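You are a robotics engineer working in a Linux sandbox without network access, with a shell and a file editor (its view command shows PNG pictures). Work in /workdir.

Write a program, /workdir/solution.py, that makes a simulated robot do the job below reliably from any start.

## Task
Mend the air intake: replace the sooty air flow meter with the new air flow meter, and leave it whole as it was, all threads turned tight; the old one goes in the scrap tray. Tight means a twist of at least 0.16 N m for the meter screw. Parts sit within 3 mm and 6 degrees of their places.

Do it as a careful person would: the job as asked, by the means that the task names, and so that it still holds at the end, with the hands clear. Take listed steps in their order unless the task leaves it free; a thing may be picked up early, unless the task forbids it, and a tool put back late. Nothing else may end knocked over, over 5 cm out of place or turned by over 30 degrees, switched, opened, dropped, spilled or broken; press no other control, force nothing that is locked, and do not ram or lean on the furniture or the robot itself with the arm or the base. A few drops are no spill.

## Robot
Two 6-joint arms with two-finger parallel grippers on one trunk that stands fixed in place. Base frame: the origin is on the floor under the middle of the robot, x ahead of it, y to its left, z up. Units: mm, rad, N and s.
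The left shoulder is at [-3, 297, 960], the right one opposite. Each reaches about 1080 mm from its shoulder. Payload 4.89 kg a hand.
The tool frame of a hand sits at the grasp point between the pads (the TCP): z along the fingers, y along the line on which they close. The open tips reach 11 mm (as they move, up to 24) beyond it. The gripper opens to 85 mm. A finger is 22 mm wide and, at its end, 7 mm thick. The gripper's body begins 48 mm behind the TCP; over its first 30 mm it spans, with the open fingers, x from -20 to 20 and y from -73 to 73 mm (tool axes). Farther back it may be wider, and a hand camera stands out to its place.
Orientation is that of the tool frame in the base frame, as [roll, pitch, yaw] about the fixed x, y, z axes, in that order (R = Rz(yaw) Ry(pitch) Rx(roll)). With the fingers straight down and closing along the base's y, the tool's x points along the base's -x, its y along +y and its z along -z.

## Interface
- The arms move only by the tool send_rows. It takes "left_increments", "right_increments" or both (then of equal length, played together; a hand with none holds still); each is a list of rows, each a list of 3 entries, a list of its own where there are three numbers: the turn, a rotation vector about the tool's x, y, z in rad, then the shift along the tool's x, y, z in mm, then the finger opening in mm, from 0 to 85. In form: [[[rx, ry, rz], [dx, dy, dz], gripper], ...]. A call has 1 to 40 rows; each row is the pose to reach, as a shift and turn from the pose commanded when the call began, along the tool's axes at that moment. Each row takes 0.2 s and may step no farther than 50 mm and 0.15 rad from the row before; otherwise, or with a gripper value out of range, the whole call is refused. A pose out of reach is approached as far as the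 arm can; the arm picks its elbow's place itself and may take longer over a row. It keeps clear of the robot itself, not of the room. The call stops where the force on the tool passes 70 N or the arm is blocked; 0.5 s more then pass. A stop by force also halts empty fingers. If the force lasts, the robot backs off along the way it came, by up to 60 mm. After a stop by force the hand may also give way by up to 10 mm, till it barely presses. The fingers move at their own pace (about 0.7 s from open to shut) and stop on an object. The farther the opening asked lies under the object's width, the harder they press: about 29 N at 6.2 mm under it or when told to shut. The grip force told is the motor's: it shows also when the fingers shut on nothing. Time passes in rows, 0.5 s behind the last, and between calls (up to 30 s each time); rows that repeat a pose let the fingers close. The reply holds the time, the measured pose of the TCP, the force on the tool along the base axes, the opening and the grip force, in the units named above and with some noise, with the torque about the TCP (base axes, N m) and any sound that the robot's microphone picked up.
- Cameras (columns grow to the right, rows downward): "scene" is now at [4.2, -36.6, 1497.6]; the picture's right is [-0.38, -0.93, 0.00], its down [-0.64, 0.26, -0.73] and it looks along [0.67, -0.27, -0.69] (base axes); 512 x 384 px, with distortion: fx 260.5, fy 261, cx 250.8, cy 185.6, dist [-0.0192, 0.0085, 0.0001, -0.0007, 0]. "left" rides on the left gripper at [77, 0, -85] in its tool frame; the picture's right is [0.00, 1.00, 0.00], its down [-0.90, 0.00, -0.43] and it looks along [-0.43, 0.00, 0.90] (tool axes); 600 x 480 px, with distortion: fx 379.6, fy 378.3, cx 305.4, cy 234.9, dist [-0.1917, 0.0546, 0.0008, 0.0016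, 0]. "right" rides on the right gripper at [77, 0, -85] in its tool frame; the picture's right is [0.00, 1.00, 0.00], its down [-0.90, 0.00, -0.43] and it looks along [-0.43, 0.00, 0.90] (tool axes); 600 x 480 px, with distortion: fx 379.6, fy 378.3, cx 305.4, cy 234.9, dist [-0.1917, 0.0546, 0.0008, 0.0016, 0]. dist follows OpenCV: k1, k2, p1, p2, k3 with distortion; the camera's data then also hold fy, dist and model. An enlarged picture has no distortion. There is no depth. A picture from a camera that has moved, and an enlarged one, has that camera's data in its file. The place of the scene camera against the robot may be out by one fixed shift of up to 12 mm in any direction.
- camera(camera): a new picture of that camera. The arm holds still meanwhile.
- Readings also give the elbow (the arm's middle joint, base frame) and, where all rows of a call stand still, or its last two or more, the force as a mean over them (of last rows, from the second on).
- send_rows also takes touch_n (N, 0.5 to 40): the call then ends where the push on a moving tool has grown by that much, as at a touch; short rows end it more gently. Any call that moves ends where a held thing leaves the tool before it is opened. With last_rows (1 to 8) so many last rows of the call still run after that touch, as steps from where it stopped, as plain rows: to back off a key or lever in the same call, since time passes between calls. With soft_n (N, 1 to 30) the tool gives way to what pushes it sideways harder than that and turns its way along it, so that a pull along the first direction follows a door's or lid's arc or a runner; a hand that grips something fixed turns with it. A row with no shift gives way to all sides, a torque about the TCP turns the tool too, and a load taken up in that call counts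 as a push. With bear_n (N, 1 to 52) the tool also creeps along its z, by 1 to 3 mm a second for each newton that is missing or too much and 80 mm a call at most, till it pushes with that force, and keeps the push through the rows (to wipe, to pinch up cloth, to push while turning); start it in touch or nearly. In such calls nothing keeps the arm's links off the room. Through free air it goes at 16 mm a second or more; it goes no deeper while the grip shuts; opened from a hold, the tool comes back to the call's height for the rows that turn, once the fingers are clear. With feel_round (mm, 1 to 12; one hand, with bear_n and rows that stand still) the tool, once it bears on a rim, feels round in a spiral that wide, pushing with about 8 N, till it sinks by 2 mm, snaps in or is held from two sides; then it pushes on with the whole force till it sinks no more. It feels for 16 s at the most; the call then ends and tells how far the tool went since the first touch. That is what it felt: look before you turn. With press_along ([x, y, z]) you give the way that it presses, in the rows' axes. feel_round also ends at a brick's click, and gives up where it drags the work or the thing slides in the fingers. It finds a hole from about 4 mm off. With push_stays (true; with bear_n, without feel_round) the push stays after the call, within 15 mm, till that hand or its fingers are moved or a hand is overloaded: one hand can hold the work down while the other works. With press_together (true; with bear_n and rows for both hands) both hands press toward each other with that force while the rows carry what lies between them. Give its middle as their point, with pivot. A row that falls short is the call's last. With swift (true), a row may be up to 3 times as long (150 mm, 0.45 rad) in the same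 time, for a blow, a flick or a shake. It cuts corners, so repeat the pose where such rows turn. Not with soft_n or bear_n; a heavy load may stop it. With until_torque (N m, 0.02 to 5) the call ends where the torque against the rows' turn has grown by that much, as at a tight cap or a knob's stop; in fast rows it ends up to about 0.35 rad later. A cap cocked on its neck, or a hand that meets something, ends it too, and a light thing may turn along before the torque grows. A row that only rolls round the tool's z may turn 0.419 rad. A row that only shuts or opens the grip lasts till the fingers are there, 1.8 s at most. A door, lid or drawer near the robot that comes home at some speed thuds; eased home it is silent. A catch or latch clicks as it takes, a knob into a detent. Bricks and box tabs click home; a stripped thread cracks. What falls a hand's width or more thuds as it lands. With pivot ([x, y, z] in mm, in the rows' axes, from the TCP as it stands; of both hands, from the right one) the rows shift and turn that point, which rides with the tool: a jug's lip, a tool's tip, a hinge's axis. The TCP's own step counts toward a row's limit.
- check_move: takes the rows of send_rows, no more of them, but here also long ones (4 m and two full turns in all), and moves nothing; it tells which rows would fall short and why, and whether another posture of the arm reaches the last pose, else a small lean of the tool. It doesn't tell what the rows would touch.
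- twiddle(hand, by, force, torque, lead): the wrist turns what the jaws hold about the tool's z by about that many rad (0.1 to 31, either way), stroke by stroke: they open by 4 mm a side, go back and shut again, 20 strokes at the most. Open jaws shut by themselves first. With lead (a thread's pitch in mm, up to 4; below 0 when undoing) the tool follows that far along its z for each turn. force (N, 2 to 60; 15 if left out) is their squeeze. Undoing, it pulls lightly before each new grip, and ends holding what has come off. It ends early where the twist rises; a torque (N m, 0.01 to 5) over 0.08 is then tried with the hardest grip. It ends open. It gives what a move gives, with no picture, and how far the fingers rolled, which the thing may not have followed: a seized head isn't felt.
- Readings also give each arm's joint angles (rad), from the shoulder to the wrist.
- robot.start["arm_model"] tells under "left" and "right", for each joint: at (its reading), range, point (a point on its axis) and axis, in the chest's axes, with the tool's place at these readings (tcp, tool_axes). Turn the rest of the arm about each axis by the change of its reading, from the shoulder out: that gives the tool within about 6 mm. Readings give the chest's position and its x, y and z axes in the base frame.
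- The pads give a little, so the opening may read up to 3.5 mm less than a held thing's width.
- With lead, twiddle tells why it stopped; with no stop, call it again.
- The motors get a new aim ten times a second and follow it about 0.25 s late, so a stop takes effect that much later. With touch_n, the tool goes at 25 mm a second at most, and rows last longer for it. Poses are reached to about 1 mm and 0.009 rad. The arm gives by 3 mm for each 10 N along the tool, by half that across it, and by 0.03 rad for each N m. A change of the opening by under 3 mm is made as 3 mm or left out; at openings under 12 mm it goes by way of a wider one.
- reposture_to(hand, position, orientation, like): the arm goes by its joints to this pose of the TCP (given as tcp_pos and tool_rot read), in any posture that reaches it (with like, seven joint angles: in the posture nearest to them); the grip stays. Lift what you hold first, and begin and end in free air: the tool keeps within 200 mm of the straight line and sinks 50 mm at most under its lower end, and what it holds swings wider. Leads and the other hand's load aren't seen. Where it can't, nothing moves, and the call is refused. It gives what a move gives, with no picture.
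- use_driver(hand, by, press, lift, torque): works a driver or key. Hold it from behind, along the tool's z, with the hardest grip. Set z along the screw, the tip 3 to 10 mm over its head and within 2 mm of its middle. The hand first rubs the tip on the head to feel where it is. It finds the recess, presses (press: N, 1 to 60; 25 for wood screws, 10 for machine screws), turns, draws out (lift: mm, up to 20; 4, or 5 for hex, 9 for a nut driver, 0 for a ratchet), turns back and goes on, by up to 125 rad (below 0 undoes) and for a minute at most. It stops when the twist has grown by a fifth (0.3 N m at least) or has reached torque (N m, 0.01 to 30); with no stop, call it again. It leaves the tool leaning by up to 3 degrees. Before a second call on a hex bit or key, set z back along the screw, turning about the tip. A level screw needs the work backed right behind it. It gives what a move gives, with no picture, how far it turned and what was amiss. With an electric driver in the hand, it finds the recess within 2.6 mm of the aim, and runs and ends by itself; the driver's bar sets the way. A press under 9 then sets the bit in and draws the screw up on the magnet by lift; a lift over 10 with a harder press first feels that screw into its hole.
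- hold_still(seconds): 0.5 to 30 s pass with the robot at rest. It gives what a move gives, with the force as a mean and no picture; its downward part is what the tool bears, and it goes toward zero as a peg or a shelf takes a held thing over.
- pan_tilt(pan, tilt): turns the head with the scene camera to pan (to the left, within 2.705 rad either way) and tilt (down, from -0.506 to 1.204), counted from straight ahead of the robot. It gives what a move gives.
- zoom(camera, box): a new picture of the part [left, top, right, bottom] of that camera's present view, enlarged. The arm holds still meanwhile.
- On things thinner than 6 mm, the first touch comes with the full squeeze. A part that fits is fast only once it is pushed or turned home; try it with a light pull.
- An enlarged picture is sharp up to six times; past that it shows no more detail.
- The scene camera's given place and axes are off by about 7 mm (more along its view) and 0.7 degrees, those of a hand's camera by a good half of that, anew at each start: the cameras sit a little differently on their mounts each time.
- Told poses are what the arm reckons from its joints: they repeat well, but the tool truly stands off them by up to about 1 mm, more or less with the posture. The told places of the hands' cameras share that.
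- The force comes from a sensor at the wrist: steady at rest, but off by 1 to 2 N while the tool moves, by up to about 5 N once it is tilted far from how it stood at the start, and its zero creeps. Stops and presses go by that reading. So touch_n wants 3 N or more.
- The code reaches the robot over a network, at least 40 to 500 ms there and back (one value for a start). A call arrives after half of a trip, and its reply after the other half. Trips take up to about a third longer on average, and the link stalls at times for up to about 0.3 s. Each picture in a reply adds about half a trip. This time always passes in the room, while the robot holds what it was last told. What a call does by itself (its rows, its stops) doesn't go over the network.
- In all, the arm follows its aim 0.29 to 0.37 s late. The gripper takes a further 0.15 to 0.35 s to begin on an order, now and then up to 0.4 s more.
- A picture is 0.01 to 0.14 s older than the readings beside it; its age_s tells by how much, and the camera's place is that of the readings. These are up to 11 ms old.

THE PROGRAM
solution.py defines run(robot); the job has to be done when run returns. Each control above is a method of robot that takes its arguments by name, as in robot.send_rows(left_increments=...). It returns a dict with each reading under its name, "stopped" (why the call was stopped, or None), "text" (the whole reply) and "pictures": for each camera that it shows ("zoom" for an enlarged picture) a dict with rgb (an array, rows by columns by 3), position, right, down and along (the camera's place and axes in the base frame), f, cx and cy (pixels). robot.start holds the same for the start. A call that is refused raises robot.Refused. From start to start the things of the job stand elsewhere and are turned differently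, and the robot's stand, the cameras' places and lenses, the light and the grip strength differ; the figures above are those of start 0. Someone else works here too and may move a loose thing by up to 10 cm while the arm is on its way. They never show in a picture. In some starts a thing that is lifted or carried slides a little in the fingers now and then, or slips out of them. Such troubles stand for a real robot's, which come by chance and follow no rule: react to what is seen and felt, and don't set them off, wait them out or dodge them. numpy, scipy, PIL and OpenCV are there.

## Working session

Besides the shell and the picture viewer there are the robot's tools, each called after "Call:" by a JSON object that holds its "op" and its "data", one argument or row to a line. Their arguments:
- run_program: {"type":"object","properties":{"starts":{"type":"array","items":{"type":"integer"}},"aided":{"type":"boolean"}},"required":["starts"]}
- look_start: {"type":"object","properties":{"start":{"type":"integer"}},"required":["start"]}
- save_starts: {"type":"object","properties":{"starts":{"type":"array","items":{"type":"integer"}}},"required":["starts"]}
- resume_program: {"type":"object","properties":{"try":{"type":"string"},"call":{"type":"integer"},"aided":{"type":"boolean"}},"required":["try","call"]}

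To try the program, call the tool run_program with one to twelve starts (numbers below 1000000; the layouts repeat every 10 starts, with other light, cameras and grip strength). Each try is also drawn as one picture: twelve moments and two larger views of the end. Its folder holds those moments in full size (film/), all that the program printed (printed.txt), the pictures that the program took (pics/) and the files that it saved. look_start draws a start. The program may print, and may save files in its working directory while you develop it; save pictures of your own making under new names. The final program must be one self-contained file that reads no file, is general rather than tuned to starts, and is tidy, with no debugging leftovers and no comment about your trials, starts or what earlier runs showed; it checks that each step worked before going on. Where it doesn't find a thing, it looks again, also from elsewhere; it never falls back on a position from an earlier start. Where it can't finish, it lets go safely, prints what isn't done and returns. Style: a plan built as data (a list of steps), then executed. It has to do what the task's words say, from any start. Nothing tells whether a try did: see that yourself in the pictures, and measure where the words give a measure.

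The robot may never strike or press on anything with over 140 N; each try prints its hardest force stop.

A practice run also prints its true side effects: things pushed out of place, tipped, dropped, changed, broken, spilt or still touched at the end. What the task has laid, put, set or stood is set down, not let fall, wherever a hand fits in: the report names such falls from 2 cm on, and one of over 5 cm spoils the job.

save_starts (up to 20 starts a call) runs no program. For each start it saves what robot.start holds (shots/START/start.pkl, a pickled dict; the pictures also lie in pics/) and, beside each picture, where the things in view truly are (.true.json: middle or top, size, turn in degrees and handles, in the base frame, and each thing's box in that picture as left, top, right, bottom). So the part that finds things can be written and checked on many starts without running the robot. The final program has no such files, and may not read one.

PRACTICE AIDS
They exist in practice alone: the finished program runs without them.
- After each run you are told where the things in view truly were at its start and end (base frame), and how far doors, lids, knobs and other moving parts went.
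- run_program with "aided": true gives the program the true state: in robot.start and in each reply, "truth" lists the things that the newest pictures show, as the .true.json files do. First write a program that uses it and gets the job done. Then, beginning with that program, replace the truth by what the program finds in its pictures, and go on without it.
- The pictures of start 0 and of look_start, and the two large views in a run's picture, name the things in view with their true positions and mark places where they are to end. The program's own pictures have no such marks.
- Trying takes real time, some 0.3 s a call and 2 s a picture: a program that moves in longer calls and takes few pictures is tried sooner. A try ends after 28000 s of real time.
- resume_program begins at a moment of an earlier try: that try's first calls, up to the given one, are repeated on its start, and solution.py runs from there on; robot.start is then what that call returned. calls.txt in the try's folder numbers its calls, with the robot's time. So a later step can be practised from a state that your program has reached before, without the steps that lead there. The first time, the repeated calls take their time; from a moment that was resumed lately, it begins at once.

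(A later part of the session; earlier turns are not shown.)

```bash
cd /workdir; grep -v "^\[" runs/047_start200/printed.txt | uniq -c | cut -c1-150; grep "TEST DROP" runs/047_start20*/printed.txt | cut -c1-150; grep -A45 "==== 9" runs/047_start202/printed.txt | grep -v shares| cut -c1-190; grep -h choose_depot runs/047_start207/printed.txt runs/043_start87/printed.txt runs/038_start67/printed.txt; grep "find_near \[driver" runs/043_start87/printed.txt | head -2; grep -c check_move runs/043_start8?/printed.txt runs/047*/printed.txt
```

```text
      1 fetch the driver: the driver slipped out of the fingers
      2 fetch the driver: the driver is not to be found
      1 
runs/047_start200/printed.txt:[  96  155.6]   TEST DROP driver P([423.2  17.3 974.1] y-119.8 t160.2)
runs/047_start202/printed.txt:[  90  131.2] TEST DROP new meter P([602.1   4.2 874.9] y-56.6 t138.8)
runs/047_start207/printed.txt:[  61   79.8] TEST DROP new meter P([672.4 -57.4 887.4] y-121.4 t137.6)
runs/047_start207/printed.txt:[ 117  174.6]   TEST DROP driver P([ 962.  -121.3  958.4] y180.0 t127.9)
[ 307  487.6] ==== 9 park the first screw in the new meter
[ 307  487.6]   place_for_load  -> P([631.9  224.15 804.01] y-15.0 t0.0)  
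[ 311  493.1]   see_handle [] -> P([-0.77  0.2  98.88] y-120.0 t179.9)  
[ 314  498.3]   feel [P([631.69 223.71 902.54] y-135.0 t179.9), 6.00, 5.00] -> -0.24 r p=[632.  223.6 902.3] f=[ 0.3 -0.3 -0.2] m=[0.07 0.04 0.01] w=26.7 q5=-0.10 
[ 315  500.0]   grip [0.00] -> 5.60 l p=[626.8 230.6 844.2] f=[-1.1  0.1  2.2] m=[ 0.1   0.1  -0.23] w=5.6 q5=-0.62 
[ 316  501.5]     grip [40.70] -> 40.30 r p=[632.3 223.9 902.5] f=[ 0.3 -0.6  0.3] m=[0.11 0.06 0.01] w=40.3 q5=-0.10 
[ 317  503.2]   let_go [] -> None  
[ 317  503.2] pass_driver [None] -> True  
[ 323  513.0] find_near [new meter] -> P([749.41  -4.63 789.01] y120.3 t0.0)  
[ 335  525.7] see_screw [P([ 883.53 -198.2   834.01] y-44.9 t0.0), 0] -> [ 869.32 -176.84  850.61]  
[ 338  532.7]   feel [P([ 866.84 -174.37  867.28] y135.1 t180.0), 5.00, 2.00] -> -0.07 r p=[ 866.7 -174.6  867.2] f=[-0.3 -0.4  0.1] m=[ 0.07 -0.02  0.  ] w=20.5 q5=0.92 
[ 339  534.2]   grip [0.00] -> 8.90 r p=[ 866.7 -174.6  867.2] f=[ 1.1 -0.3  0. ] m=[ 0.01  0.05 -0.01] w=8.9 q5=0.92 
[ 340  535.9]        stop: stopped in row 5 (right hand): the force on the tool changed by as much as was asked; the commanded pose now lies on the row's line, as far along as the tool go
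[ 340  535.9]   feel [P([ 866.78 -174.47  892.24] y135.0 t180.0), 15.00, 2.50] -> 25.04 r p=[ 866.8 -174.7  867.2] f=[-1.6 -0.5  0.3] m=[ 0.02  0.1  -0.01] w=8.9 q5=0.92 
[ 341  537.2]   grip [20.00] -> 19.50 r p=[ 866.8 -174.6  867.3] f=[ 0.5  0.  -0.2] m=[ 0.02  0.06 -0.01] w=19.5 q5=0.92 
[ 342  538.8] take_screw [P([ 883.53 -198.2   834.01] y-44.9 t0.0), 0] -> False  
[ 344  539.9]   check_move False P([601.61 251.28 994.55] y138.4 t144.0) right hand would fall short: row 6 (row 6: the arm would meet the other arm; short by 23.0 mm and 0.035 rad; no clear
[ 345  539.9]   check_move False P([601.61 251.28 994.55] y138.4 t144.0) right hand would fall short: row 7, 8 (row 7: the arm would meet the other arm; short by 23.0 mm and 0.035 rad; no cl
[ 346  539.9]   check_move False P([601.61 251.28 994.55] y138.4 t144.0) right hand would fall short: row 7, 8 (row 7: the arm would meet the other arm; short by 22.0 mm and 0.035 rad; no cl
[ 347  539.9]   check_move False P([601.61 251.28 994.55] y138.4 t144.0) right hand would fall short: row 8, 9 (row 8: the arm would meet the other arm; short by 25.0 mm and 0.035 rad; no cl
[ 348  539.9]   check_move False P([601.61 251.28 994.55] y138.4 t144.0) right hand would fall short: row 8, 9 (row 8: the arm would meet the other arm; short by 28.0 mm and 0.035 rad; no cl
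[ 349  539.9]   check_move False P([601.61 251.28 994.55] y138.4 t144.0) right hand would fall short: row 10, 11 (row 10: the arm would meet the other arm; short by 26.0 mm and 0.122 rad; no
[ 350  539.9]   check_move False P([601.61 251.28 994.55] y138.4 t144.0) right hand would fall short: row 10, 11 (row 10: the arm would meet the other arm; short by 26.0 mm and 0.122 rad; no
[ 351  539.9]   check_move False P([601.61 251.28 994.55] y138.4 t144.0) right hand would fall short: row 11, 12 (row 11: the arm would meet the other arm; short by 29.0 mm and 0.14 rad; no 
[ 352  539.9]   check_move False P([601.61 251.28 994.55] y138.4 t144.0) right hand would fall short: row 11, 12 (row 11: the arm would meet the other arm; short by 28.0 mm and 0.14 rad; no 
[ 353  539.9]   check_move False P([601.61 251.28 994.55] y138.4 t144.0) right hand would fall short: row 6 (row 6: the arm would meet the other arm; short by 23.0 mm and 0.035 rad; no clear
[ 354  539.9]   check_move False P([601.61 251.28 994.55] y138.4 t144.0) right hand would fall short: row 7, 8 (row 7: the arm would meet the other arm; short by 23.0 mm and 0.035 rad; no cl
[ 355  539.9]   check_move False P([601.61 251.28 994.55] y138.4 t144.0) right hand would fall short: row 7, 8 (row 7: the arm would meet the other arm; short by 22.0 mm and 0.035 rad; no cl
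[ 356  539.9]   check_move False P([601.61 251.28 994.55] y138.4 t144.0) right hand would fall short: row 8, 9 (row 8: the arm would meet the other arm; short by 25.0 mm and 0.035 rad; no cl
[ 357  539.9]   check_move False P([601.61 251.28 994.55] y138.4 t144.0) right hand would fall short: row 8, 9 (row 8: the arm would meet the other arm; short by 28.0 mm and 0.035 rad; no cl
[ 358  539.9]   check_move False P([601.61 251.28 994.55] y138.4 t144.0) right hand would fall short: row 10, 11 (row 10: the arm would meet the other arm; short by 26.0 mm and 0.122 rad; no
[ 359  539.9]   check_move False P([601.61 251.28 994.55] y138.4 t144.0) right hand would fall short: row 10, 11 (row 10: the arm would meet the other arm; short by 26.0 mm and 0.122 rad; no
[ 360  539.9]   check_move False P([601.61 251.28 994.55] y138.4 t144.0) right hand would fall short: row 11, 12 (row 11: the arm would meet the other arm; short by 29.0 mm and 0.14 rad; no 
[ 361  539.9]   check_move False P([601.61 251.28 994.55] y138.4 t144.0) right hand would fall short: row 11, 12 (row 11: the arm would meet the other arm; short by 28.0 mm and 0.14 rad; no 
[ 365  549.8]   check_move False P([592.11 232.33 994.55] y168.4 t144.0) right hand would fall short: row 8 (row 8: the arm would meet the other arm; short by 7.0 mm and 0.244 rad; no clear 
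[ 366  549.8]   check_move False P([592.11 232.33 994.55] y168.4 t144.0) right hand would fall short: row 9, 10 (row 9: the arm would meet the other arm; short by 7.0 mm and 0.244 rad; no cl
[ 367  549.8]   check_move False P([592.11 232.33 994.55] y168.4 t144.0) right hand would fall short: row 9, 10 (row 9: the arm would meet the other arm; short by 7.0 mm and 0.244 rad; no cl
[ 368  549.8]   check_move False P([592.11 232.33 994.55] y168.4 t144.0) right hand would fall short: row 9, 10 (row 9: the arm would meet the other arm; short by 6.0 mm and 0.244 rad; no cl
[ 369  549.8]   check_move False P([592.11 232.33 994.55] y168.4 t144.0) right hand would fall short: row 9, 10 (row 9: the arm would meet the other arm; short by 4.0 mm and 0.157 rad; no cl
[ 370  549.8]   check_move False P([592.11 232.33 994.55] y168.4 t144.0) right hand would fall short: row 10, 11 (row 10: the arm would meet the other arm; short by 30.0 mm and 0.209 rad; no
[ 371  549.8]   check_move False P([592.11 232.33 994.55] y168.4 t144.0) right hand would fall short: row 10, 11 (row 10: the arm would meet the other arm; short by 28.0 mm and 0.209 rad; no
[ 372  549.8]   check_move False P([592.11 232.33 994.55] y168.4 t144.0) right hand would fall short: row 10, 11 (row 10: the arm would meet the other arm; short by 28.0 mm and 0.227 rad; no
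[ 373  549.8]   check_move False P([592.11 232.33 994.55] y168.4 t144.0) right hand would fall short: row 10, 11 (row 10: the arm would meet the other arm; short by 20.0 mm and 0.175 rad; no
[ 374  549.8]   check_move False P([592.11 232.33 994.55] y168.4 t144.0) right hand would fall short: row 8 (row 8: the arm would meet the other arm; short by 7.0 mm and 0.244 rad; no clear 
[ 375  549.8]   check_move False P([592.11 232.33 994.55] y168.4 t144.0) right hand would fall short: row 9, 10 (row 9: the arm would meet the other arm; short by 7.0 mm and 0.244 rad; no cl
[ 128  181.0] find_near [driver] -> P([561.13 128.78 810.78] y30.8 t4.6)  cpu 1.2
[ 352  632.8] find_near [driver] -> P([557.14 136.07 804.97] y30.7 t0.1)  cpu 1.2
runs/043_start80/printed.txt:0
runs/043_start81/printed.txt:0
runs/043_start82/printed.txt:269
runs/043_start83/printed.txt:0
runs/043_start84/printed.txt:12
runs/043_start85/printed.txt:0
runs/043_start86/printed.txt:0
runs/043_start87/printed.txt:55
runs/043_start88/printed.txt:0
runs/043_start89/printed.txt:0
runs/047_start200/printed.txt:43
runs/047_start202/printed.txt:108
runs/047_start207/printed.txt:539
```

```bash
cd /workdir; grep -v "check_move\|shares" runs/047_start202/printed.txt | awk '/==== 7/{p=1} p' | sed -e 's/stroke \[\[[^]]*\], //' | cut -c1-175 | grep -v "see_handle\|place_for" | awk 'NR>12' | head -120
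```

```text
[ 257  348.6] -4.71, 12, 0.55] -> 11.57 r p=[ 869.4 -177.2  941.8] f=[-1.8  0.   9.2] m=[0.07 0.35 0.01] w=26.7 q5=-2.36 
[ 260  357.4] -4.71, 12, 0.55] -> 12.17 r p=[ 868.7 -177.   942.4] f=[-0.4 -0.8 10.5] m=[-0.02  0.29 -0.01] w=26.7 q5=-2.35 
[ 263  366.2] -4.71, 12, 0.55] -> 12.67 r p=[ 869.3 -177.1  942.9] f=[-0.7 -0.8 10.9] m=[0.05 0.28 0.  ] w=26.7 q5=-2.35 
[ 266  375.1] -4.71, 12, 0.55] -> 14.37 r p=[ 869.3 -177.3  943.6] f=[-1.1  0.3  8.9] m=[-0.03  0.14  0.01] w=26.7 q5=-2.36 
[ 269  383.8] -4.71, 12, 0.55] -> 14.87 r p=[ 869.2 -176.9  944.1] f=[-1.2 -0.4  9.8] m=[ 0.01  0.25 -0.01] w=26.7 q5=-2.36 
[ 272  392.6] -4.71, 12, 0.55] -> 14.59 r p=[ 869.  -176.9  944.7] f=[-1.2  0.5  9.6] m=[-0.02  0.24 -0.01] w=26.7 q5=-2.35 
[ 273  395.3] feel [P([ 869.17 -177.31  971.82] y-37.2 t179.8), 22.00, 3.00] -> 2.72 r p=[ 869.5 -177.3  969.1] f=[ 0.6  0.3 -0.5] m=[-0.01  0.1  -0.01] w=26.7 q5=-2.35 
[ 273  395.3] ==== 8 undo the second screw
[ 277  399.1] inspect_driver [] -> [P([-0.22  0.14 99.32] y-120.0 t179.9), 0.26]  
[ 282  415.0] -4.71, 12, 0.55] -> 10.47 r p=[ 892.5 -222.9  940.4] f=[-0.2 -0.1  9.1] m=[ 0.02  0.16 -0.01] w=26.7 q5=-2.36 
[ 285  423.7] -4.71, 12, 0.55] -> 11.07 r p=[ 892.5 -222.9  941. ] f=[-0.6  0.   9.5] m=[-0.04  0.14  0.01] w=26.7 q5=-2.35 
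[ 288  432.4] -4.71, 12, 0.55] -> 11.67 r p=[ 892.9 -222.8  941.6] f=[ 0.  -0.5  8.4] m=[ 0.11  0.19 -0.01] w=26.7 q5=-2.36 
[ 291  441.2] -4.71, 12, 0.55] -> 12.17 r p=[ 892.8 -222.8  942.1] f=[0.  0.  8.8] m=[-0.02  0.19 -0.02] w=26.7 q5=-2.35 
[ 294  450.1] -4.71, 12, 0.55] -> 12.87 r p=[ 892.1 -222.8  942.8] f=[-0.4 -1.1  9.6] m=[0.03 0.25 0.  ] w=26.7 q5=-2.36 
[ 297  458.8] -4.71, 12, 0.55] -> 13.37 r p=[ 892.5 -223.   943.3] f=[-0.7 -0.2 10.5] m=[-0.03  0.12  0.  ] w=26.7 q5=-2.36 
[ 300  467.5] -4.71, 12, 0.55] -> 13.97 r p=[ 893.3 -222.8  943.9] f=[-2.6  0.  11.3] m=[0.08 0.33 0.  ] w=26.7 q5=-2.36 
[ 303  476.1] -4.71, 12, 0.55] -> 15.56 r p=[ 892.5 -223.   944.7] f=[ 0.  -0.5  9.1] m=[-0.04  0.09 -0.03] w=26.7 q5=-2.35 
[ 306  484.9] -4.71, 12, 0.55] -> 15.46 r p=[ 892.5 -222.7  944.6] f=[-0.3 -0.9  9.6] m=[0.1  0.11 0.  ] w=26.7 q5=-2.35 
[ 307  487.6] feel [P([ 892.98 -222.96  971.72] y-40.5 t180.0), 22.00, 3.00] -> 2.42 r p=[ 893.  -222.8  969.3] f=[ 0.4 -0.7 -1.2] m=[ 0.12  0.05 -0.01] w=26.7 q5=-2.35 
[ 307  487.6] ==== 9 park the first screw in the new meter
[ 314  498.3]   feel [P([631.69 223.71 902.54] y-135.0 t179.9), 6.00, 5.00] -> -0.24 r p=[632.  223.6 902.3] f=[ 0.3 -0.3 -0.2] m=[0.07 0.04 0.01] w=26.7 q5=-0.10 
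[ 315  500.0]   grip [0.00] -> 5.60 l p=[626.8 230.6 844.2] f=[-1.1  0.1  2.2] m=[ 0.1   0.1  -0.23] w=5.6 q5=-0.62 
[ 316  501.5]     grip [40.70] -> 40.30 r p=[632.3 223.9 902.5] f=[ 0.3 -0.6  0.3] m=[0.11 0.06 0.01] w=40.3 q5=-0.10 
[ 317  503.2]   let_go [] -> None  
[ 317  503.2] pass_driver [None] -> True  
[ 323  513.0] find_near [new meter] -> P([749.41  -4.63 789.01] y120.3 t0.0)  
[ 335  525.7] see_screw [P([ 883.53 -198.2   834.01] y-44.9 t0.0), 0] -> [ 869.32 -176.84  850.61]  
[ 338  532.7]   feel [P([ 866.84 -174.37  867.28] y135.1 t180.0), 5.00, 2.00] -> -0.07 r p=[ 866.7 -174.6  867.2] f=[-0.3 -0.4  0.1] m=[ 0.07 -0.02  0.  ] w=20.5 q5=0.92 
[ 339  534.2]   grip [0.00] -> 8.90 r p=[ 866.7 -174.6  867.2] f=[ 1.1 -0.3  0. ] m=[ 0.01  0.05 -0.01] w=8.9 q5=0.92 
[ 340  535.9]        stop: stopped in row 5 (right hand): the force on the tool changed by as much as was asked; the commanded pose now lies on the row's line, as far along as
[ 340  535.9]   feel [P([ 866.78 -174.47  892.24] y135.0 t180.0), 15.00, 2.50] -> 25.04 r p=[ 866.8 -174.7  867.2] f=[-1.6 -0.5  0.3] m=[ 0.02  0.1  -0.01] w=8.9 q5=0.92 
[ 341  537.2]   grip [20.00] -> 19.50 r p=[ 866.8 -174.6  867.3] f=[ 0.5  0.  -0.2] m=[ 0.02  0.06 -0.01] w=19.5 q5=0.92 
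[ 342  538.8] take_screw [P([ 883.53 -198.2   834.01] y-44.9 t0.0), 0] -> False  
[ 403  562.4] find_near [driver] -> P([633.3  224.5  803.55] y-15.8 t0.2)  cpu 3.5
[ 403  562.4] choose_grasp  -> G(w27.0 z[ 0.  0. -1.] y[-0.87  0.5   0.  ])  
[ 406  564.8]   still_there [driver] -> True  
[ 407  567.9]   feel [P([632.89 224.42 902.12] y-135.8 t179.8), 6.00, 5.00] -> 0.19 r p=[632.6 224.3 902.3] f=[ 0.8 -0.3  0.3] m=[0.06 0.11 0.01] w=40.9 q5=-0.09 
[ 408  569.5]   grip [0.00] -> 26.70 r p=[632.6 224.4 902.4] f=[0.9 0.2 0.8] m=[0.12 0.23 0.  ] w=26.7 q5=-0.09 
[ 408  569.5] take [driver, G(w27.0 z[ 0.  0. -1.] y[-0.87  0.5   0.  ])] -> None  
[ 409  571.1] grip [66.00] -> 66.30 l p=[627.1 230.8 844. ] f=[0.3 1.6 2.2] m=[ 0.07  0.19 -0.19] w=66.3 q5=-0.62 
[ 410  575.2] feel [P([632.76 224.39 987.22] y-135.7 t179.8), 15.00, 5.00] -> 0.52 r p=[633.  224.6 986.7] f=[ 0.5 -0.3 -1.2] m=[ 0.05  0.07 -0.02] w=26.7 q5=-0.09 
[ 415  577.9] inspect_driver [] -> [P([-0.55  0.36 99.8 ] y-120.0 t180.0), 0.29]  
[ 420  591.2] -4.71, 12, 0.55] -> 14.79 r p=[ 869.4 -176.6  945.2] f=[-0.7  0.4 10.8] m=[ 0.01  0.2  -0.02] w=26.7 q5=-2.35 
[ 423  599.9] -4.71, 12, 0.55] -> 14.49 r p=[ 869.7 -177.2  944.9] f=[-0.7  0.   8.4] m=[-0.07  0.11 -0.01] w=26.7 q5=-2.36 
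[ 426  608.6] -4.71, 12, 0.55] -> 15.54 r p=[ 869.9 -177.1  945. ] f=[-0.6  0.2  8.6] m=[-0.03  0.09 -0.01] w=26.7 q5=-2.36 
[ 429  617.3] -4.71, 12, 0.55] -> 14.78 r p=[ 869.9 -176.8  945. ] f=[-0.4  1.  10.6] m=[ 0.03  0.09 -0.01] w=26.7 q5=-2.35 
[ 430  620.0] feel [P([ 870.04 -176.71  971.82] y-37.4 t179.9), 22.00, 3.00] -> 2.52 r p=[ 869.6 -177.2  969.3] f=[ 0.1  0.1 -0.9] m=[ 0.02  0.02 -0.01] w=26.7 q5=-2.35 
[ 437  630.2]   feel [P([631.7  223.55 903.62] y-135.0 t180.0), 6.00, 5.00] -> -0.22 r p=[632.1 223.6 903.4] f=[ 0.5  0.1 -0.1] m=[0.   0.08 0.  ] w=26.7 q5=-0.10 
[ 438  632.1]   grip [0.00] -> 5.60 l p=[626.6 230.7 844. ] f=[-0.8  0.   2. ] m=[ 0.24  0.28 -0.21] w=5.6 q5=-0.62 
[ 439  633.6]     grip [40.70] -> 40.30 r p=[632.4 223.8 903.5] f=[ 0.3  0.2 -0.6] m=[-0.03  0.04  0.02] w=40.3 q5=-0.10 
[ 440  635.3]   let_go [] -> None  
[ 440  635.3] pass_driver [None] -> True  
[ 446  645.1] find_near [new meter] -> P([749.45  -4.8  789.01] y120.4 t0.0)  
[ 458  657.7] see_screw [P([ 883.53 -198.2   834.01] y-44.9 t0.0), 0] -> [ 869.49 -177.66  852.11]  
[ 461  664.6]   feel [P([ 867.01 -175.19  868.77] y135.1 t180.0), 5.00, 2.00] -> -0.58 r p=[ 866.9 -174.8  868.2] f=[0.1 1.2 0.8] m=[-0.15  0.01  0.  ] w=20.5 q5=0.92 
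[ 462  666.0]   grip [0.00] -> 9.20 r p=[ 867.  -174.8  868.1] f=[1.4 0.1 0.2] m=[-0.02  0.02 -0.01] w=9.2 q5=0.92 
[ 463  668.7]   feel [P([ 866.99 -175.02  893.5 ] y135.1 t179.9), 15.00, 2.50] -> -0.10 r p=[ 866.9 -174.9  893.6] f=[ 0.3  0.1 -0.6] m=[ 0.    0.06 -0.03] w=9.2 q5=0.92 
[ 463  668.7] take_screw [P([ 883.53 -198.2   834.01] y-44.9 t0.0), 0] -> True  
[ 467  677.3]        stop: stopped in row 5 (right hand): the force on the tool changed by as much as was asked; the commanded pose now lies on the row's line, as far along as
[ 467  677.3]   feel [P([759.73 -32.22 820.6 ] y-59.6 t180.0), 3.00, 1.00] -> 8.71 r p=[760.1 -32.  829.3] f=[ 0.6  0.2 -0.5] m=[-0.01  0.1  -0.01] w=9.2 q5=-1.76 
[ 470  680.5]        stop: stopped in row 3 (right hand): the force on the tool changed by as much as was asked; the commanded pose now lies on the row's line, as far along as
[ 470  680.5]   feel [P([760.33 -33.26 820.6 ] y-59.6 t180.0), 3.00, 1.00] -> 9.00 r p=[760.2 -33.3 829.6] f=[0.2 0.1 0.4] m=[0.   0.05 0.  ] w=9.2 q5=-1.77 
[ 473  685.0]        stop: stopped in row 10 (right hand): the force on the tool changed by as much as was asked; the commanded pose now lies on the row's line, as far along a
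[ 473  685.0]   feel [P([759.12 -31.19 820.6 ] y-59.6 t180.0), 3.00, 1.00] -> 3.10 r p=[759.1 -31.4 823.7] f=[0.4 0.5 0.8] m=[-0.05  0.06  0.02] w=9.2 q5=-1.76 
[ 474  686.3]   grip [20.00] -> 20.50 r p=[759.1 -31.5 823.7] f=[0.4 0.  0.2] m=[0.03 0.06 0.01] w=20.5 q5=-1.76 
[ 475  687.8] insert_screw [P([749.45  -4.8  789.01] y120.4 t0.0), 0] -> None  
[ 487  700.1] see_screw [P([749.45  -4.8  789.01] y120.4 t0.0), 0] -> [756.72 -29.66 806.31]  
[ 487  700.1] ==== 10 park the second screw in the new meter
[ 494  710.8] find_near [new meter] -> P([749.52  -5.37 789.01] y119.7 t0.0)  
[ 503  722.1] see_screw [P([ 883.53 -198.2   834.01] y-44.9 t0.0), 1] -> [ 892.57 -222.43  850.43]  
[ 506  733.5]   feel [P([ 895.05 -224.91  867.1 ] y-44.9 t180.0), 5.00, 2.00] -> 0.50 r p=[ 894.9 -225.   867.6] f=[ 0.  -0.1  0.7] m=[ 0.03 -0.01  0.  ] w=20.5 q5=-2.29 
[ 507  735.1]   grip [0.00] -> 9.20 r p=[ 894.9 -224.9  867.6] f=[-0.2  0.   0.6] m=[ 0.04 -0.02  0.01] w=9.2 q5=-2.29 
[ 508  737.8]   feel [P([ 894.98 -224.92  892.32] y-44.9 t179.9), 15.00, 2.50] -> -0.08 r p=[ 895.1 -224.6  892.4] f=[0.4 0.1 0. ] m=[ 0.    0.06 -0.03] w=9.2 q5=-2.29 
[ 508  737.8] take_screw [P([ 883.53 -198.2   834.01] y-44.9 t0.0), 1] -> True  
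[ 510  744.9] insert_screw RAISED the screw slipped out of the fingers
park the second screw in the new meter: the screw slipped out of the fingers
[ 512  748.8]        SOUND: heard: thud
[ 512  748.8]   grip [14.00] -> 13.90 r p=[746.   24.  846.6] f=[-0.1  0.9  0.1] m=[-0.1   0.   -0.01] w=13.9 q5=1.46 
[ 513  750.6]   grip [60.00] -> 59.70 r p=[746.   24.1 846.5] f=[0.  1.  0.1] m=[-0.12  0.02 -0.01] w=59.7 q5=1.46 
[ 513  750.6] recover [] -> None  
[ 520  758.9] find_near [new meter] -> P([749.42  -5.32 789.01] y119.5 t0.0)  
[ 538  781.6] see_screw [P([ 883.53 -198.2   834.01] y-44.9 t0.0), 1] -> None  
[ 556  804.5] see_screw [P([ 883.53 -198.2   834.01] y-44.9 t0.0), 1] -> None  
[ 574  826.1] see_screw [P([749.42  -5.32 789.01] y119.5 t0.0), 1] -> None  
park the second screw in the new meter: the screw does not stand in the new meter's ear
[ 575  828.6] recover [] -> None  
[ 582  836.9] find_near [new meter] -> P([749.48  -5.27 789.01] y119.4 t0.0)  
[ 600  859.8] see_screw [P([ 883.53 -198.2   834.01] y-44.9 t0.0), 1] -> None  
[ 618  883.0] see_screw [P([ 883.53 -198.2   834.01] y-44.9 t0.0), 1] -> None  
[ 636  904.8] see_screw [P([749.48  -5.27 789.01] y119.4 t0.0), 1] -> None  
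park the second screw in the new meter: the screw does not stand in the new meter's ear
[ 637  907.2] recover [] -> None  
[ 644  915.4] find_near [new meter] -> P([749.69  -5.36 789.01] y119.5 t0.0)  
[ 662  938.4] see_screw [P([ 883.53 -198.2   834.01] y-44.9 t0.0), 1] -> None  
[ 680  961.5] see_screw [P([ 883.53 -198.2   834.01] y-44.9 t0.0), 1] -> None  
[ 698  983.0] see_screw [P([749.69  -5.36 789.01] y119.5 t0.0), 1] -> None  
park the second screw in the new meter: the screw does not stand in the new meter's ear
[ 699  985.4] recover [] -> None  
[ 706  993.8] find_near [new meter] -> P([749.69  -5.45 789.01] y119.3 t0.0)  
[ 724 1016.8] see_screw [P([ 883.53 -198.2   834.01] y-44.9 t0.0), 1] -> None  
[ 742 1039.8] see_screw [P([ 883.53 -198.2   834.01] y-44.9 t0.0), 1] -> None  
[ 760 1060.2] see_screw [P([749.69  -5.45 789.01] y119.3 t0.0), 1] -> None  
park the second screw in the new meter: the screw does not stand in the new meter's ear
[ 761 1062.6] recover [] -> None  
[ 768 1072.1] find_near [new meter] -> P([749.59  -5.43 789.01] y119.5 t0.0)  
[ 786 1095.0] see_screw [P([ 883.53 -198.2   834.01] y-44.9 t0.0), 1] -> None  
[ 804 1117.9] see_screw [P([ 883.53 -198.2   834.01] y-44.9 t0.0), 1] -> None  
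[ 822 1139.3] see_screw [P([749.59  -5.43 789.01] y119.5 t0.0), 1] -> None  
park the second screw in the new meter: the screw does not stand in the new meter's ear
[ 823 1141.8] recover [] -> None  
[ 830 1150.1] find_near [new meter] -> P([749.5   -5.2  789.01] y119.7 t0.0)  
[ 848 1172.8] see_screw [P([ 883.53 -198.2   834.01] y-44.9 t0.0), 1] -> None  
[ 866 1195.6] see_screw [P([ 883.53 -198.2   834.01] y-44.9 t0.0), 1] -> None  
[ 884 1217.3] see_screw [P([749.5   -5.2  789.01] y119.7 t0.0), 1] -> None  
park the second screw in the new meter: the screw does not stand in the new meter's ear
[ 885 1219.7] recover [] -> None  
[ 892 1227.9] find_near [new meter] -> P([749.55  -5.27 789.01] y119.5 t0.0)  
[ 910 1250.5] see_screw [P([ 883.53 -198.2   834.01] y-44.9 t0.0), 1] -> None  
[ 928 1273.7] see_screw [P([ 883.53 -198.2   834.01] y-44.9 t0.0), 1] -> None  
[ 946 1293.4] see_screw [P([749.55  -5.27 789.01] y119.5 t0.0), 1] -> None  
```

```bash
cd /workdir/dev; wc -l p*.py; cat p90_plan.py; cat p64_screws.py
```

```text
    12 p00_head.py
   307 p10_arm.py
   192 p20_view.py
    41 p25_eye.py
   301 p30_shape.py
   188 p35_things.py
   175 p40_room.py
   462 p50_sight.py
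   387 p60_job.py
   155 p62_driver.py
   183 p64_screws.py
    62 p90_plan.py
     8 pic_at.py
    17 plan_view.py
  2490 total


# ---------------------------------------------------------------- the plan

# A meter is never carried with loose screws in its ears: they wait in the other one meanwhile.
PLAN = [
    ("look over the bench", Job.survey),
    ("calibrate the hand's camera", Job.calibrate),
    ("find the old meter in the intake", Job.find_seat),
    ("stand the new meter in the meter stand", Job.stand_meter, NEW),
    ("choose where to pass the driver", Job.choose_depot),
    ("bring the left hand there", Job.ready_left),
    ("fetch the driver", Job.fetch_driver),
    ("undo the first screw", Job.undo_screw, 0),
    ("undo the second screw", Job.undo_screw, 1),
    ("park the first screw in the new meter", Job.move_screw, 0, OLD, NEW),
    ("park the second screw in the new meter", Job.move_screw, 1, OLD, NEW),
    ("stand the old meter in the meter stand", Job.stand_meter, OLD),
    ("park the first screw in the old meter", Job.move_screw, 0, NEW, OLD),
    ("park the second screw in the old meter", Job.move_screw, 1, NEW, OLD),
    ("push the new meter home", Job.fit_new_meter),
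    ("set the first screw in the new meter", Job.move_screw, 0, OLD, NEW),
    ("set the second screw in the new meter", Job.move_screw, 1, OLD, NEW),
    ("drive the first screw tight", Job.drive_screw, 0),
    ("drive the second screw tight", Job.drive_screw, 1),
    ("stand the driver in its rack", Job.return_driver),
    ("lay the old meter in the scrap tray", Job.scrap_old_meter),
    ("take the hands clear", Job.clear_hands),
]
GIVE_UP = [
    ("set down what is held", Job.set_down),
    ("stand the driver in its rack", Job.return_driver),
    ("take the hands clear", Job.clear_hands),
]
ATTEMPTS, ALIKE = 30, 7


def carry_out(job, title, step, *arguments):
    """Do one step, again after a trouble unless the same one keeps coming; returns whether it worked."""
    troubles = collections.Counter()
    while sum(troubles.values()) < ATTEMPTS and ALIKE not in troubles.values():
        try:
            if troubles:
                job.recover()
            step(job, *arguments)
            return True
        except Exception as trouble:
            print(f"{title}: {trouble}")
            troubles[str(trouble)] += 1
            if isinstance(trouble, Slipped):
                job.lose(trouble.name, trouble.pose)
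    return False


def run(robot):
    job = Job(robot)
    for number, step in enumerate(PLAN):
        if not carry_out(job, *step):
            tidied = [step for step in GIVE_UP if carry_out(job, *step)]
            print("Not done: " + "; ".join(step[0] for step in PLAN[number:] if step not in tidied) + ".")
            return
    print("Done.")

    # ---- the screws

    def over_screw(self, head, sense, height):
        """The upright tool pose with the driver's tip over a screw, wound up for a stroke."""
        arm = self.right
        tool = Pose(head + 110.0 * UP, facing(yaw_of(head - arm.base)))
        q = arm.chain.posture(tool)
        axes = tool.R @ rz(-sense * STROKE / 2 - arm.chain.roll_sign * q[5])
        return Pose(head + height * UP - axes @ arm.load.in_hand.p, axes)

    def roll_rows(self, angles, start=Pose(np.zeros(3))):
        """Rows that roll the tool about the driver's tip, from a pose given in the tool's axes."""
        tip = self.right.load.in_hand.p
        poses = [start @ Pose(tip - rz(angle) @ tip, rz(angle)) for angle in angles]
        return [(turn_of(pose.R), pose.p) for pose in poses]

    def stroke(self, head, angle, rows, torque):
        """Press the driver's tip into a screw and turn it; notes and returns how high the head then stands."""
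        arm = self.right
        shift = (head + 1.0 * UP - (arm.aim @ arm.load.in_hand).p) @ arm.aim.R
        angles = np.r_[0.0, 0.0, np.linspace(0.0, angle, rows + 1), angle, angle]
        arm.send(self.roll_rows(angles, Pose(shift)), bear_n=10.0, until_torque=torque)
        head[2] = (arm.tool @ arm.load.in_hand).p[2] + RECESS
        return head[2] - self.room["intake"].p[2]

    def wind_back(self, sense):
        """Draw the driver out of the recess, set it upright, turn it back for the next stroke and look at it."""
        arm = self.right
        angle = -sense * STROKE / 2 - arm.roll
        angles = np.linspace(0.0, angle, math.ceil(abs(angle) / 0.4) + 1)
        tip, upright = arm.load.in_hand.p, turn(np.cross(UP, -UP @ arm.aim.R))
        arm.send(self.roll_rows([0.0], Pose(-6.0 * UP)) + self.roll_rows([0.0], Pose(-12.0 * UP))
                 + self.roll_rows(angles, Pose(tip - upright @ tip - 12.0 * UP, upright)))
        self.check_driver()

    def check_driver(self):
        if not (self.sight.follow_driver() and drives_well(self.right.load.in_hand, self.right.width)):
            raise Trouble("the driver has shifted in the fingers")

    def draw_out(self):
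        """Ease the twist, under which the tip would stick, and lift the driver off the screw."""
        arm = self.right
        for _ in range(3):
            for _ in range(6):
                if arm.load and abs(arm.moment[2]) > 0.09:
                    arm.send(self.roll_rows([-math.copysign(0.03, arm.moment[2])] * 3))
            if arm.feel(arm.aim.moved(30.0 * UP), 22.0, 3.0) < 20.0:
                return
        raise Trouble("the driver sticks in the screw")

    def set_driver(self, k, sense):
        """Bring the driver's tip close over a screw in the intake; returns the place of its head."""
        if self.heads[k] is None:
            self.heads[k] = self.sight.see_screw(self.room["intake"], k)
        if self.heads[k] is None:
            raise Trouble("the screw is not to be seen")
        self.wield_driver()
        self.room.travel(self.right, self.over_screw(self.heads[k], sense, 35.0))
        self.check_driver()
        self.right.go(self.over_screw(self.heads[k], sense, 5.0), step=8.0)
        return self.heads[k]

    def undo_screw(self, k):
        """Turn a screw of the old meter till it rises no more."""
        arm = self.right
        head, heights = self.set_driver(k, -1), []
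        try:
            while len(heights) < 16:
                heights.append(self.stroke(head, -STROKE, 12, 0.55))
                high, stays = heights[-1] > SCREW_FREE - 2.5, len(heights) > 2 and heights[-1] - heights[-2] < 0.25
                if high and (arm.stopped or len(heights) > 8 and (stays or heights[-1] - heights[0] > 4.0)):
                    return
                if high and stays and abs(heights[-1] - heights[-3]) < 0.4:
                    return
                if arm.stopped or heights[-1] < max(heights + [SCREW_TIGHT]) - 2.5:
                    break
                if stays and len(heights) > 3 and heights[-1] - heights[-4] < 0.3:
                    break
                self.wind_back(-1)
            self.heads[k] = None
            raise Trouble("the driver does not turn the screw out")
        finally:
            self.draw_out()

    def first_in_reach(self, tools):
        for tool in tools:
            if self.right.chain.posture(tool) is not None:
                return tool
        raise Trouble("the hand does not reach the ear")

    def take_screw(self, meter, k):
        """Lift a loose screw out of an ear of a meter; returns whether it came."""
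        arm, outward = self.right, math.copysign(1.0, EARS[k][0])
        grasp = grasp_at([3.5 * outward, 0, -7.3], -UP, [0, -outward, 0], SCREW_HEAD)
        tools = [Pose(self.heads[k], rz(meter.yaw + swing)) @ grasp.tool for swing in SWINGS]
        tool = self.first_in_reach(tools)
        self.room.travel(arm, tool.backed(25.0), 20.0)
        if arm.feel(tool, 5.0, 2.0) > 1.5:
            raise Trouble("the fingers met something on the way to the screw")
        miss = (tool.inverse() @ arm.tool).p
        if abs(arm.grip(0.0) - SCREW_HEAD) > 2.0:
            raise Trouble("the fingers did not close on the screw's head")
        arm.load = Load("screw", SCREW, grasp.tool.inverse().moved(-miss * [1, 0, 1]), arm.width)
        if arm.feel(arm.aim.moved(25.0 * UP), 15.0, 2.5) < 6.0:
            return True
        arm.load = None
        arm.grip(20.0)
        arm.go(arm.aim.backed(30.0), step=8.0)
        return False

    def insert_screw(self, meter, k):
        """Stand the held screw in an ear of a meter; where it catches, try again close by."""
        arm = self.right
        first = self.first_in_reach([self.tool_for(Pose(meter(EARS[k] + SCREW_LENGTH * UP), rz(meter.yaw + swing)))
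                                     for swing in SWINGS])
        self.room.travel(arm, first.moved(25.0 * UP))
        shifts = itertools.product((0.0, 1.2, -1.2, 2.4, -2.4), (0.0, 1.0, -1.0))
        for along, across in sorted(shifts, key=lambda shift: abs(shift[0]) + 1.5 * abs(shift[1])):
            tool = first @ Pose([along, across, 0.0])
            arm.go(tool.moved(10.0 * UP), step=8.0)
            if arm.feel(tool, 3.0, 1.0) < 3.5:
                arm.load = None
                arm.grip(20.0)
                return arm.go(arm.aim.backed(30.0), step=8.0)
            arm.go(arm.aim.moved(4.0 * UP), step=4.0)
        raise Trouble("the screw does not go into the ear")

    def move_screw(self, k, source, target):
        """Move a loose screw from its ear of one meter to the same ear of the other."""
        arm = self.right
        for _ in range(3):
            if arm.load and arm.load.name == "screw":
                self.locate(target)
            else:
                self.fetch_driver()
                self.locate(target)
                self.heads[k] = self.sight.see_screw(self.room[source], k)
                if self.heads[k] is None:
                    self.heads[k] = self.sight.see_screw(self.locate(source), k)
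                if self.heads[k] is None:
                    break
                if not self.take_screw(self.room[source], k):
                    if self.seated(source):
                        self.undo_screw(k)
                    continue
            self.insert_screw(self.room[target], k)
            break
        self.heads[k] = self.sight.see_screw(self.room[target], k)
        if self.heads[k] is None:
            raise Trouble(f"the screw does not stand in the {target}'s ear")

    def drive_screw(self, k):
        """Turn a screw of the new meter down, and then tight."""
        arm = self.right
        head = self.set_driver(k, 1)
        heights = [head[2] - self.room["intake"].p[2]]
        try:
            while len(heights) < 18:
                heights.append(self.stroke(head, STROKE, 14 if heights[-1] > SCREW_TIGHT + 2.6 else 35, 0.14))
                if heights[-1] < min(heights[-2], SCREW_FREE) - 3.5:
                    break
                if (arm.stopped or arm.moment[2] > 0.08) and self.tighten():
                    if heights[-1] < SCREW_TIGHT + 2.8:
                        return
                    break
                if len(heights) > 5 and abs(heights[-1] - heights[-5]) < 0.4:
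                    break
                self.wind_back(1)
            self.heads[k] = None
            raise Trouble("the driver does not turn the screw down")
        finally:
            self.draw_out()

    def tighten(self):
        """Turn on in small steps till the twist is well over what is asked; gives up if it stays low."""
        arm, twists = self.right, []
        while arm.roll < 2.97 and (len(twists) < 5 or twists[-1] > 0.08):
            arm.send(self.roll_rows([0.025 if twists and twists[-1] > 0.12 else 0.05] * 4), bear_n=10.0)
            twists.append(arm.moment[2])
            if twists[-1] > 2.0 * TIGHT or sum(twists[-4:]) > 4 * 1.5 * TIGHT:
                return True
        return False
```

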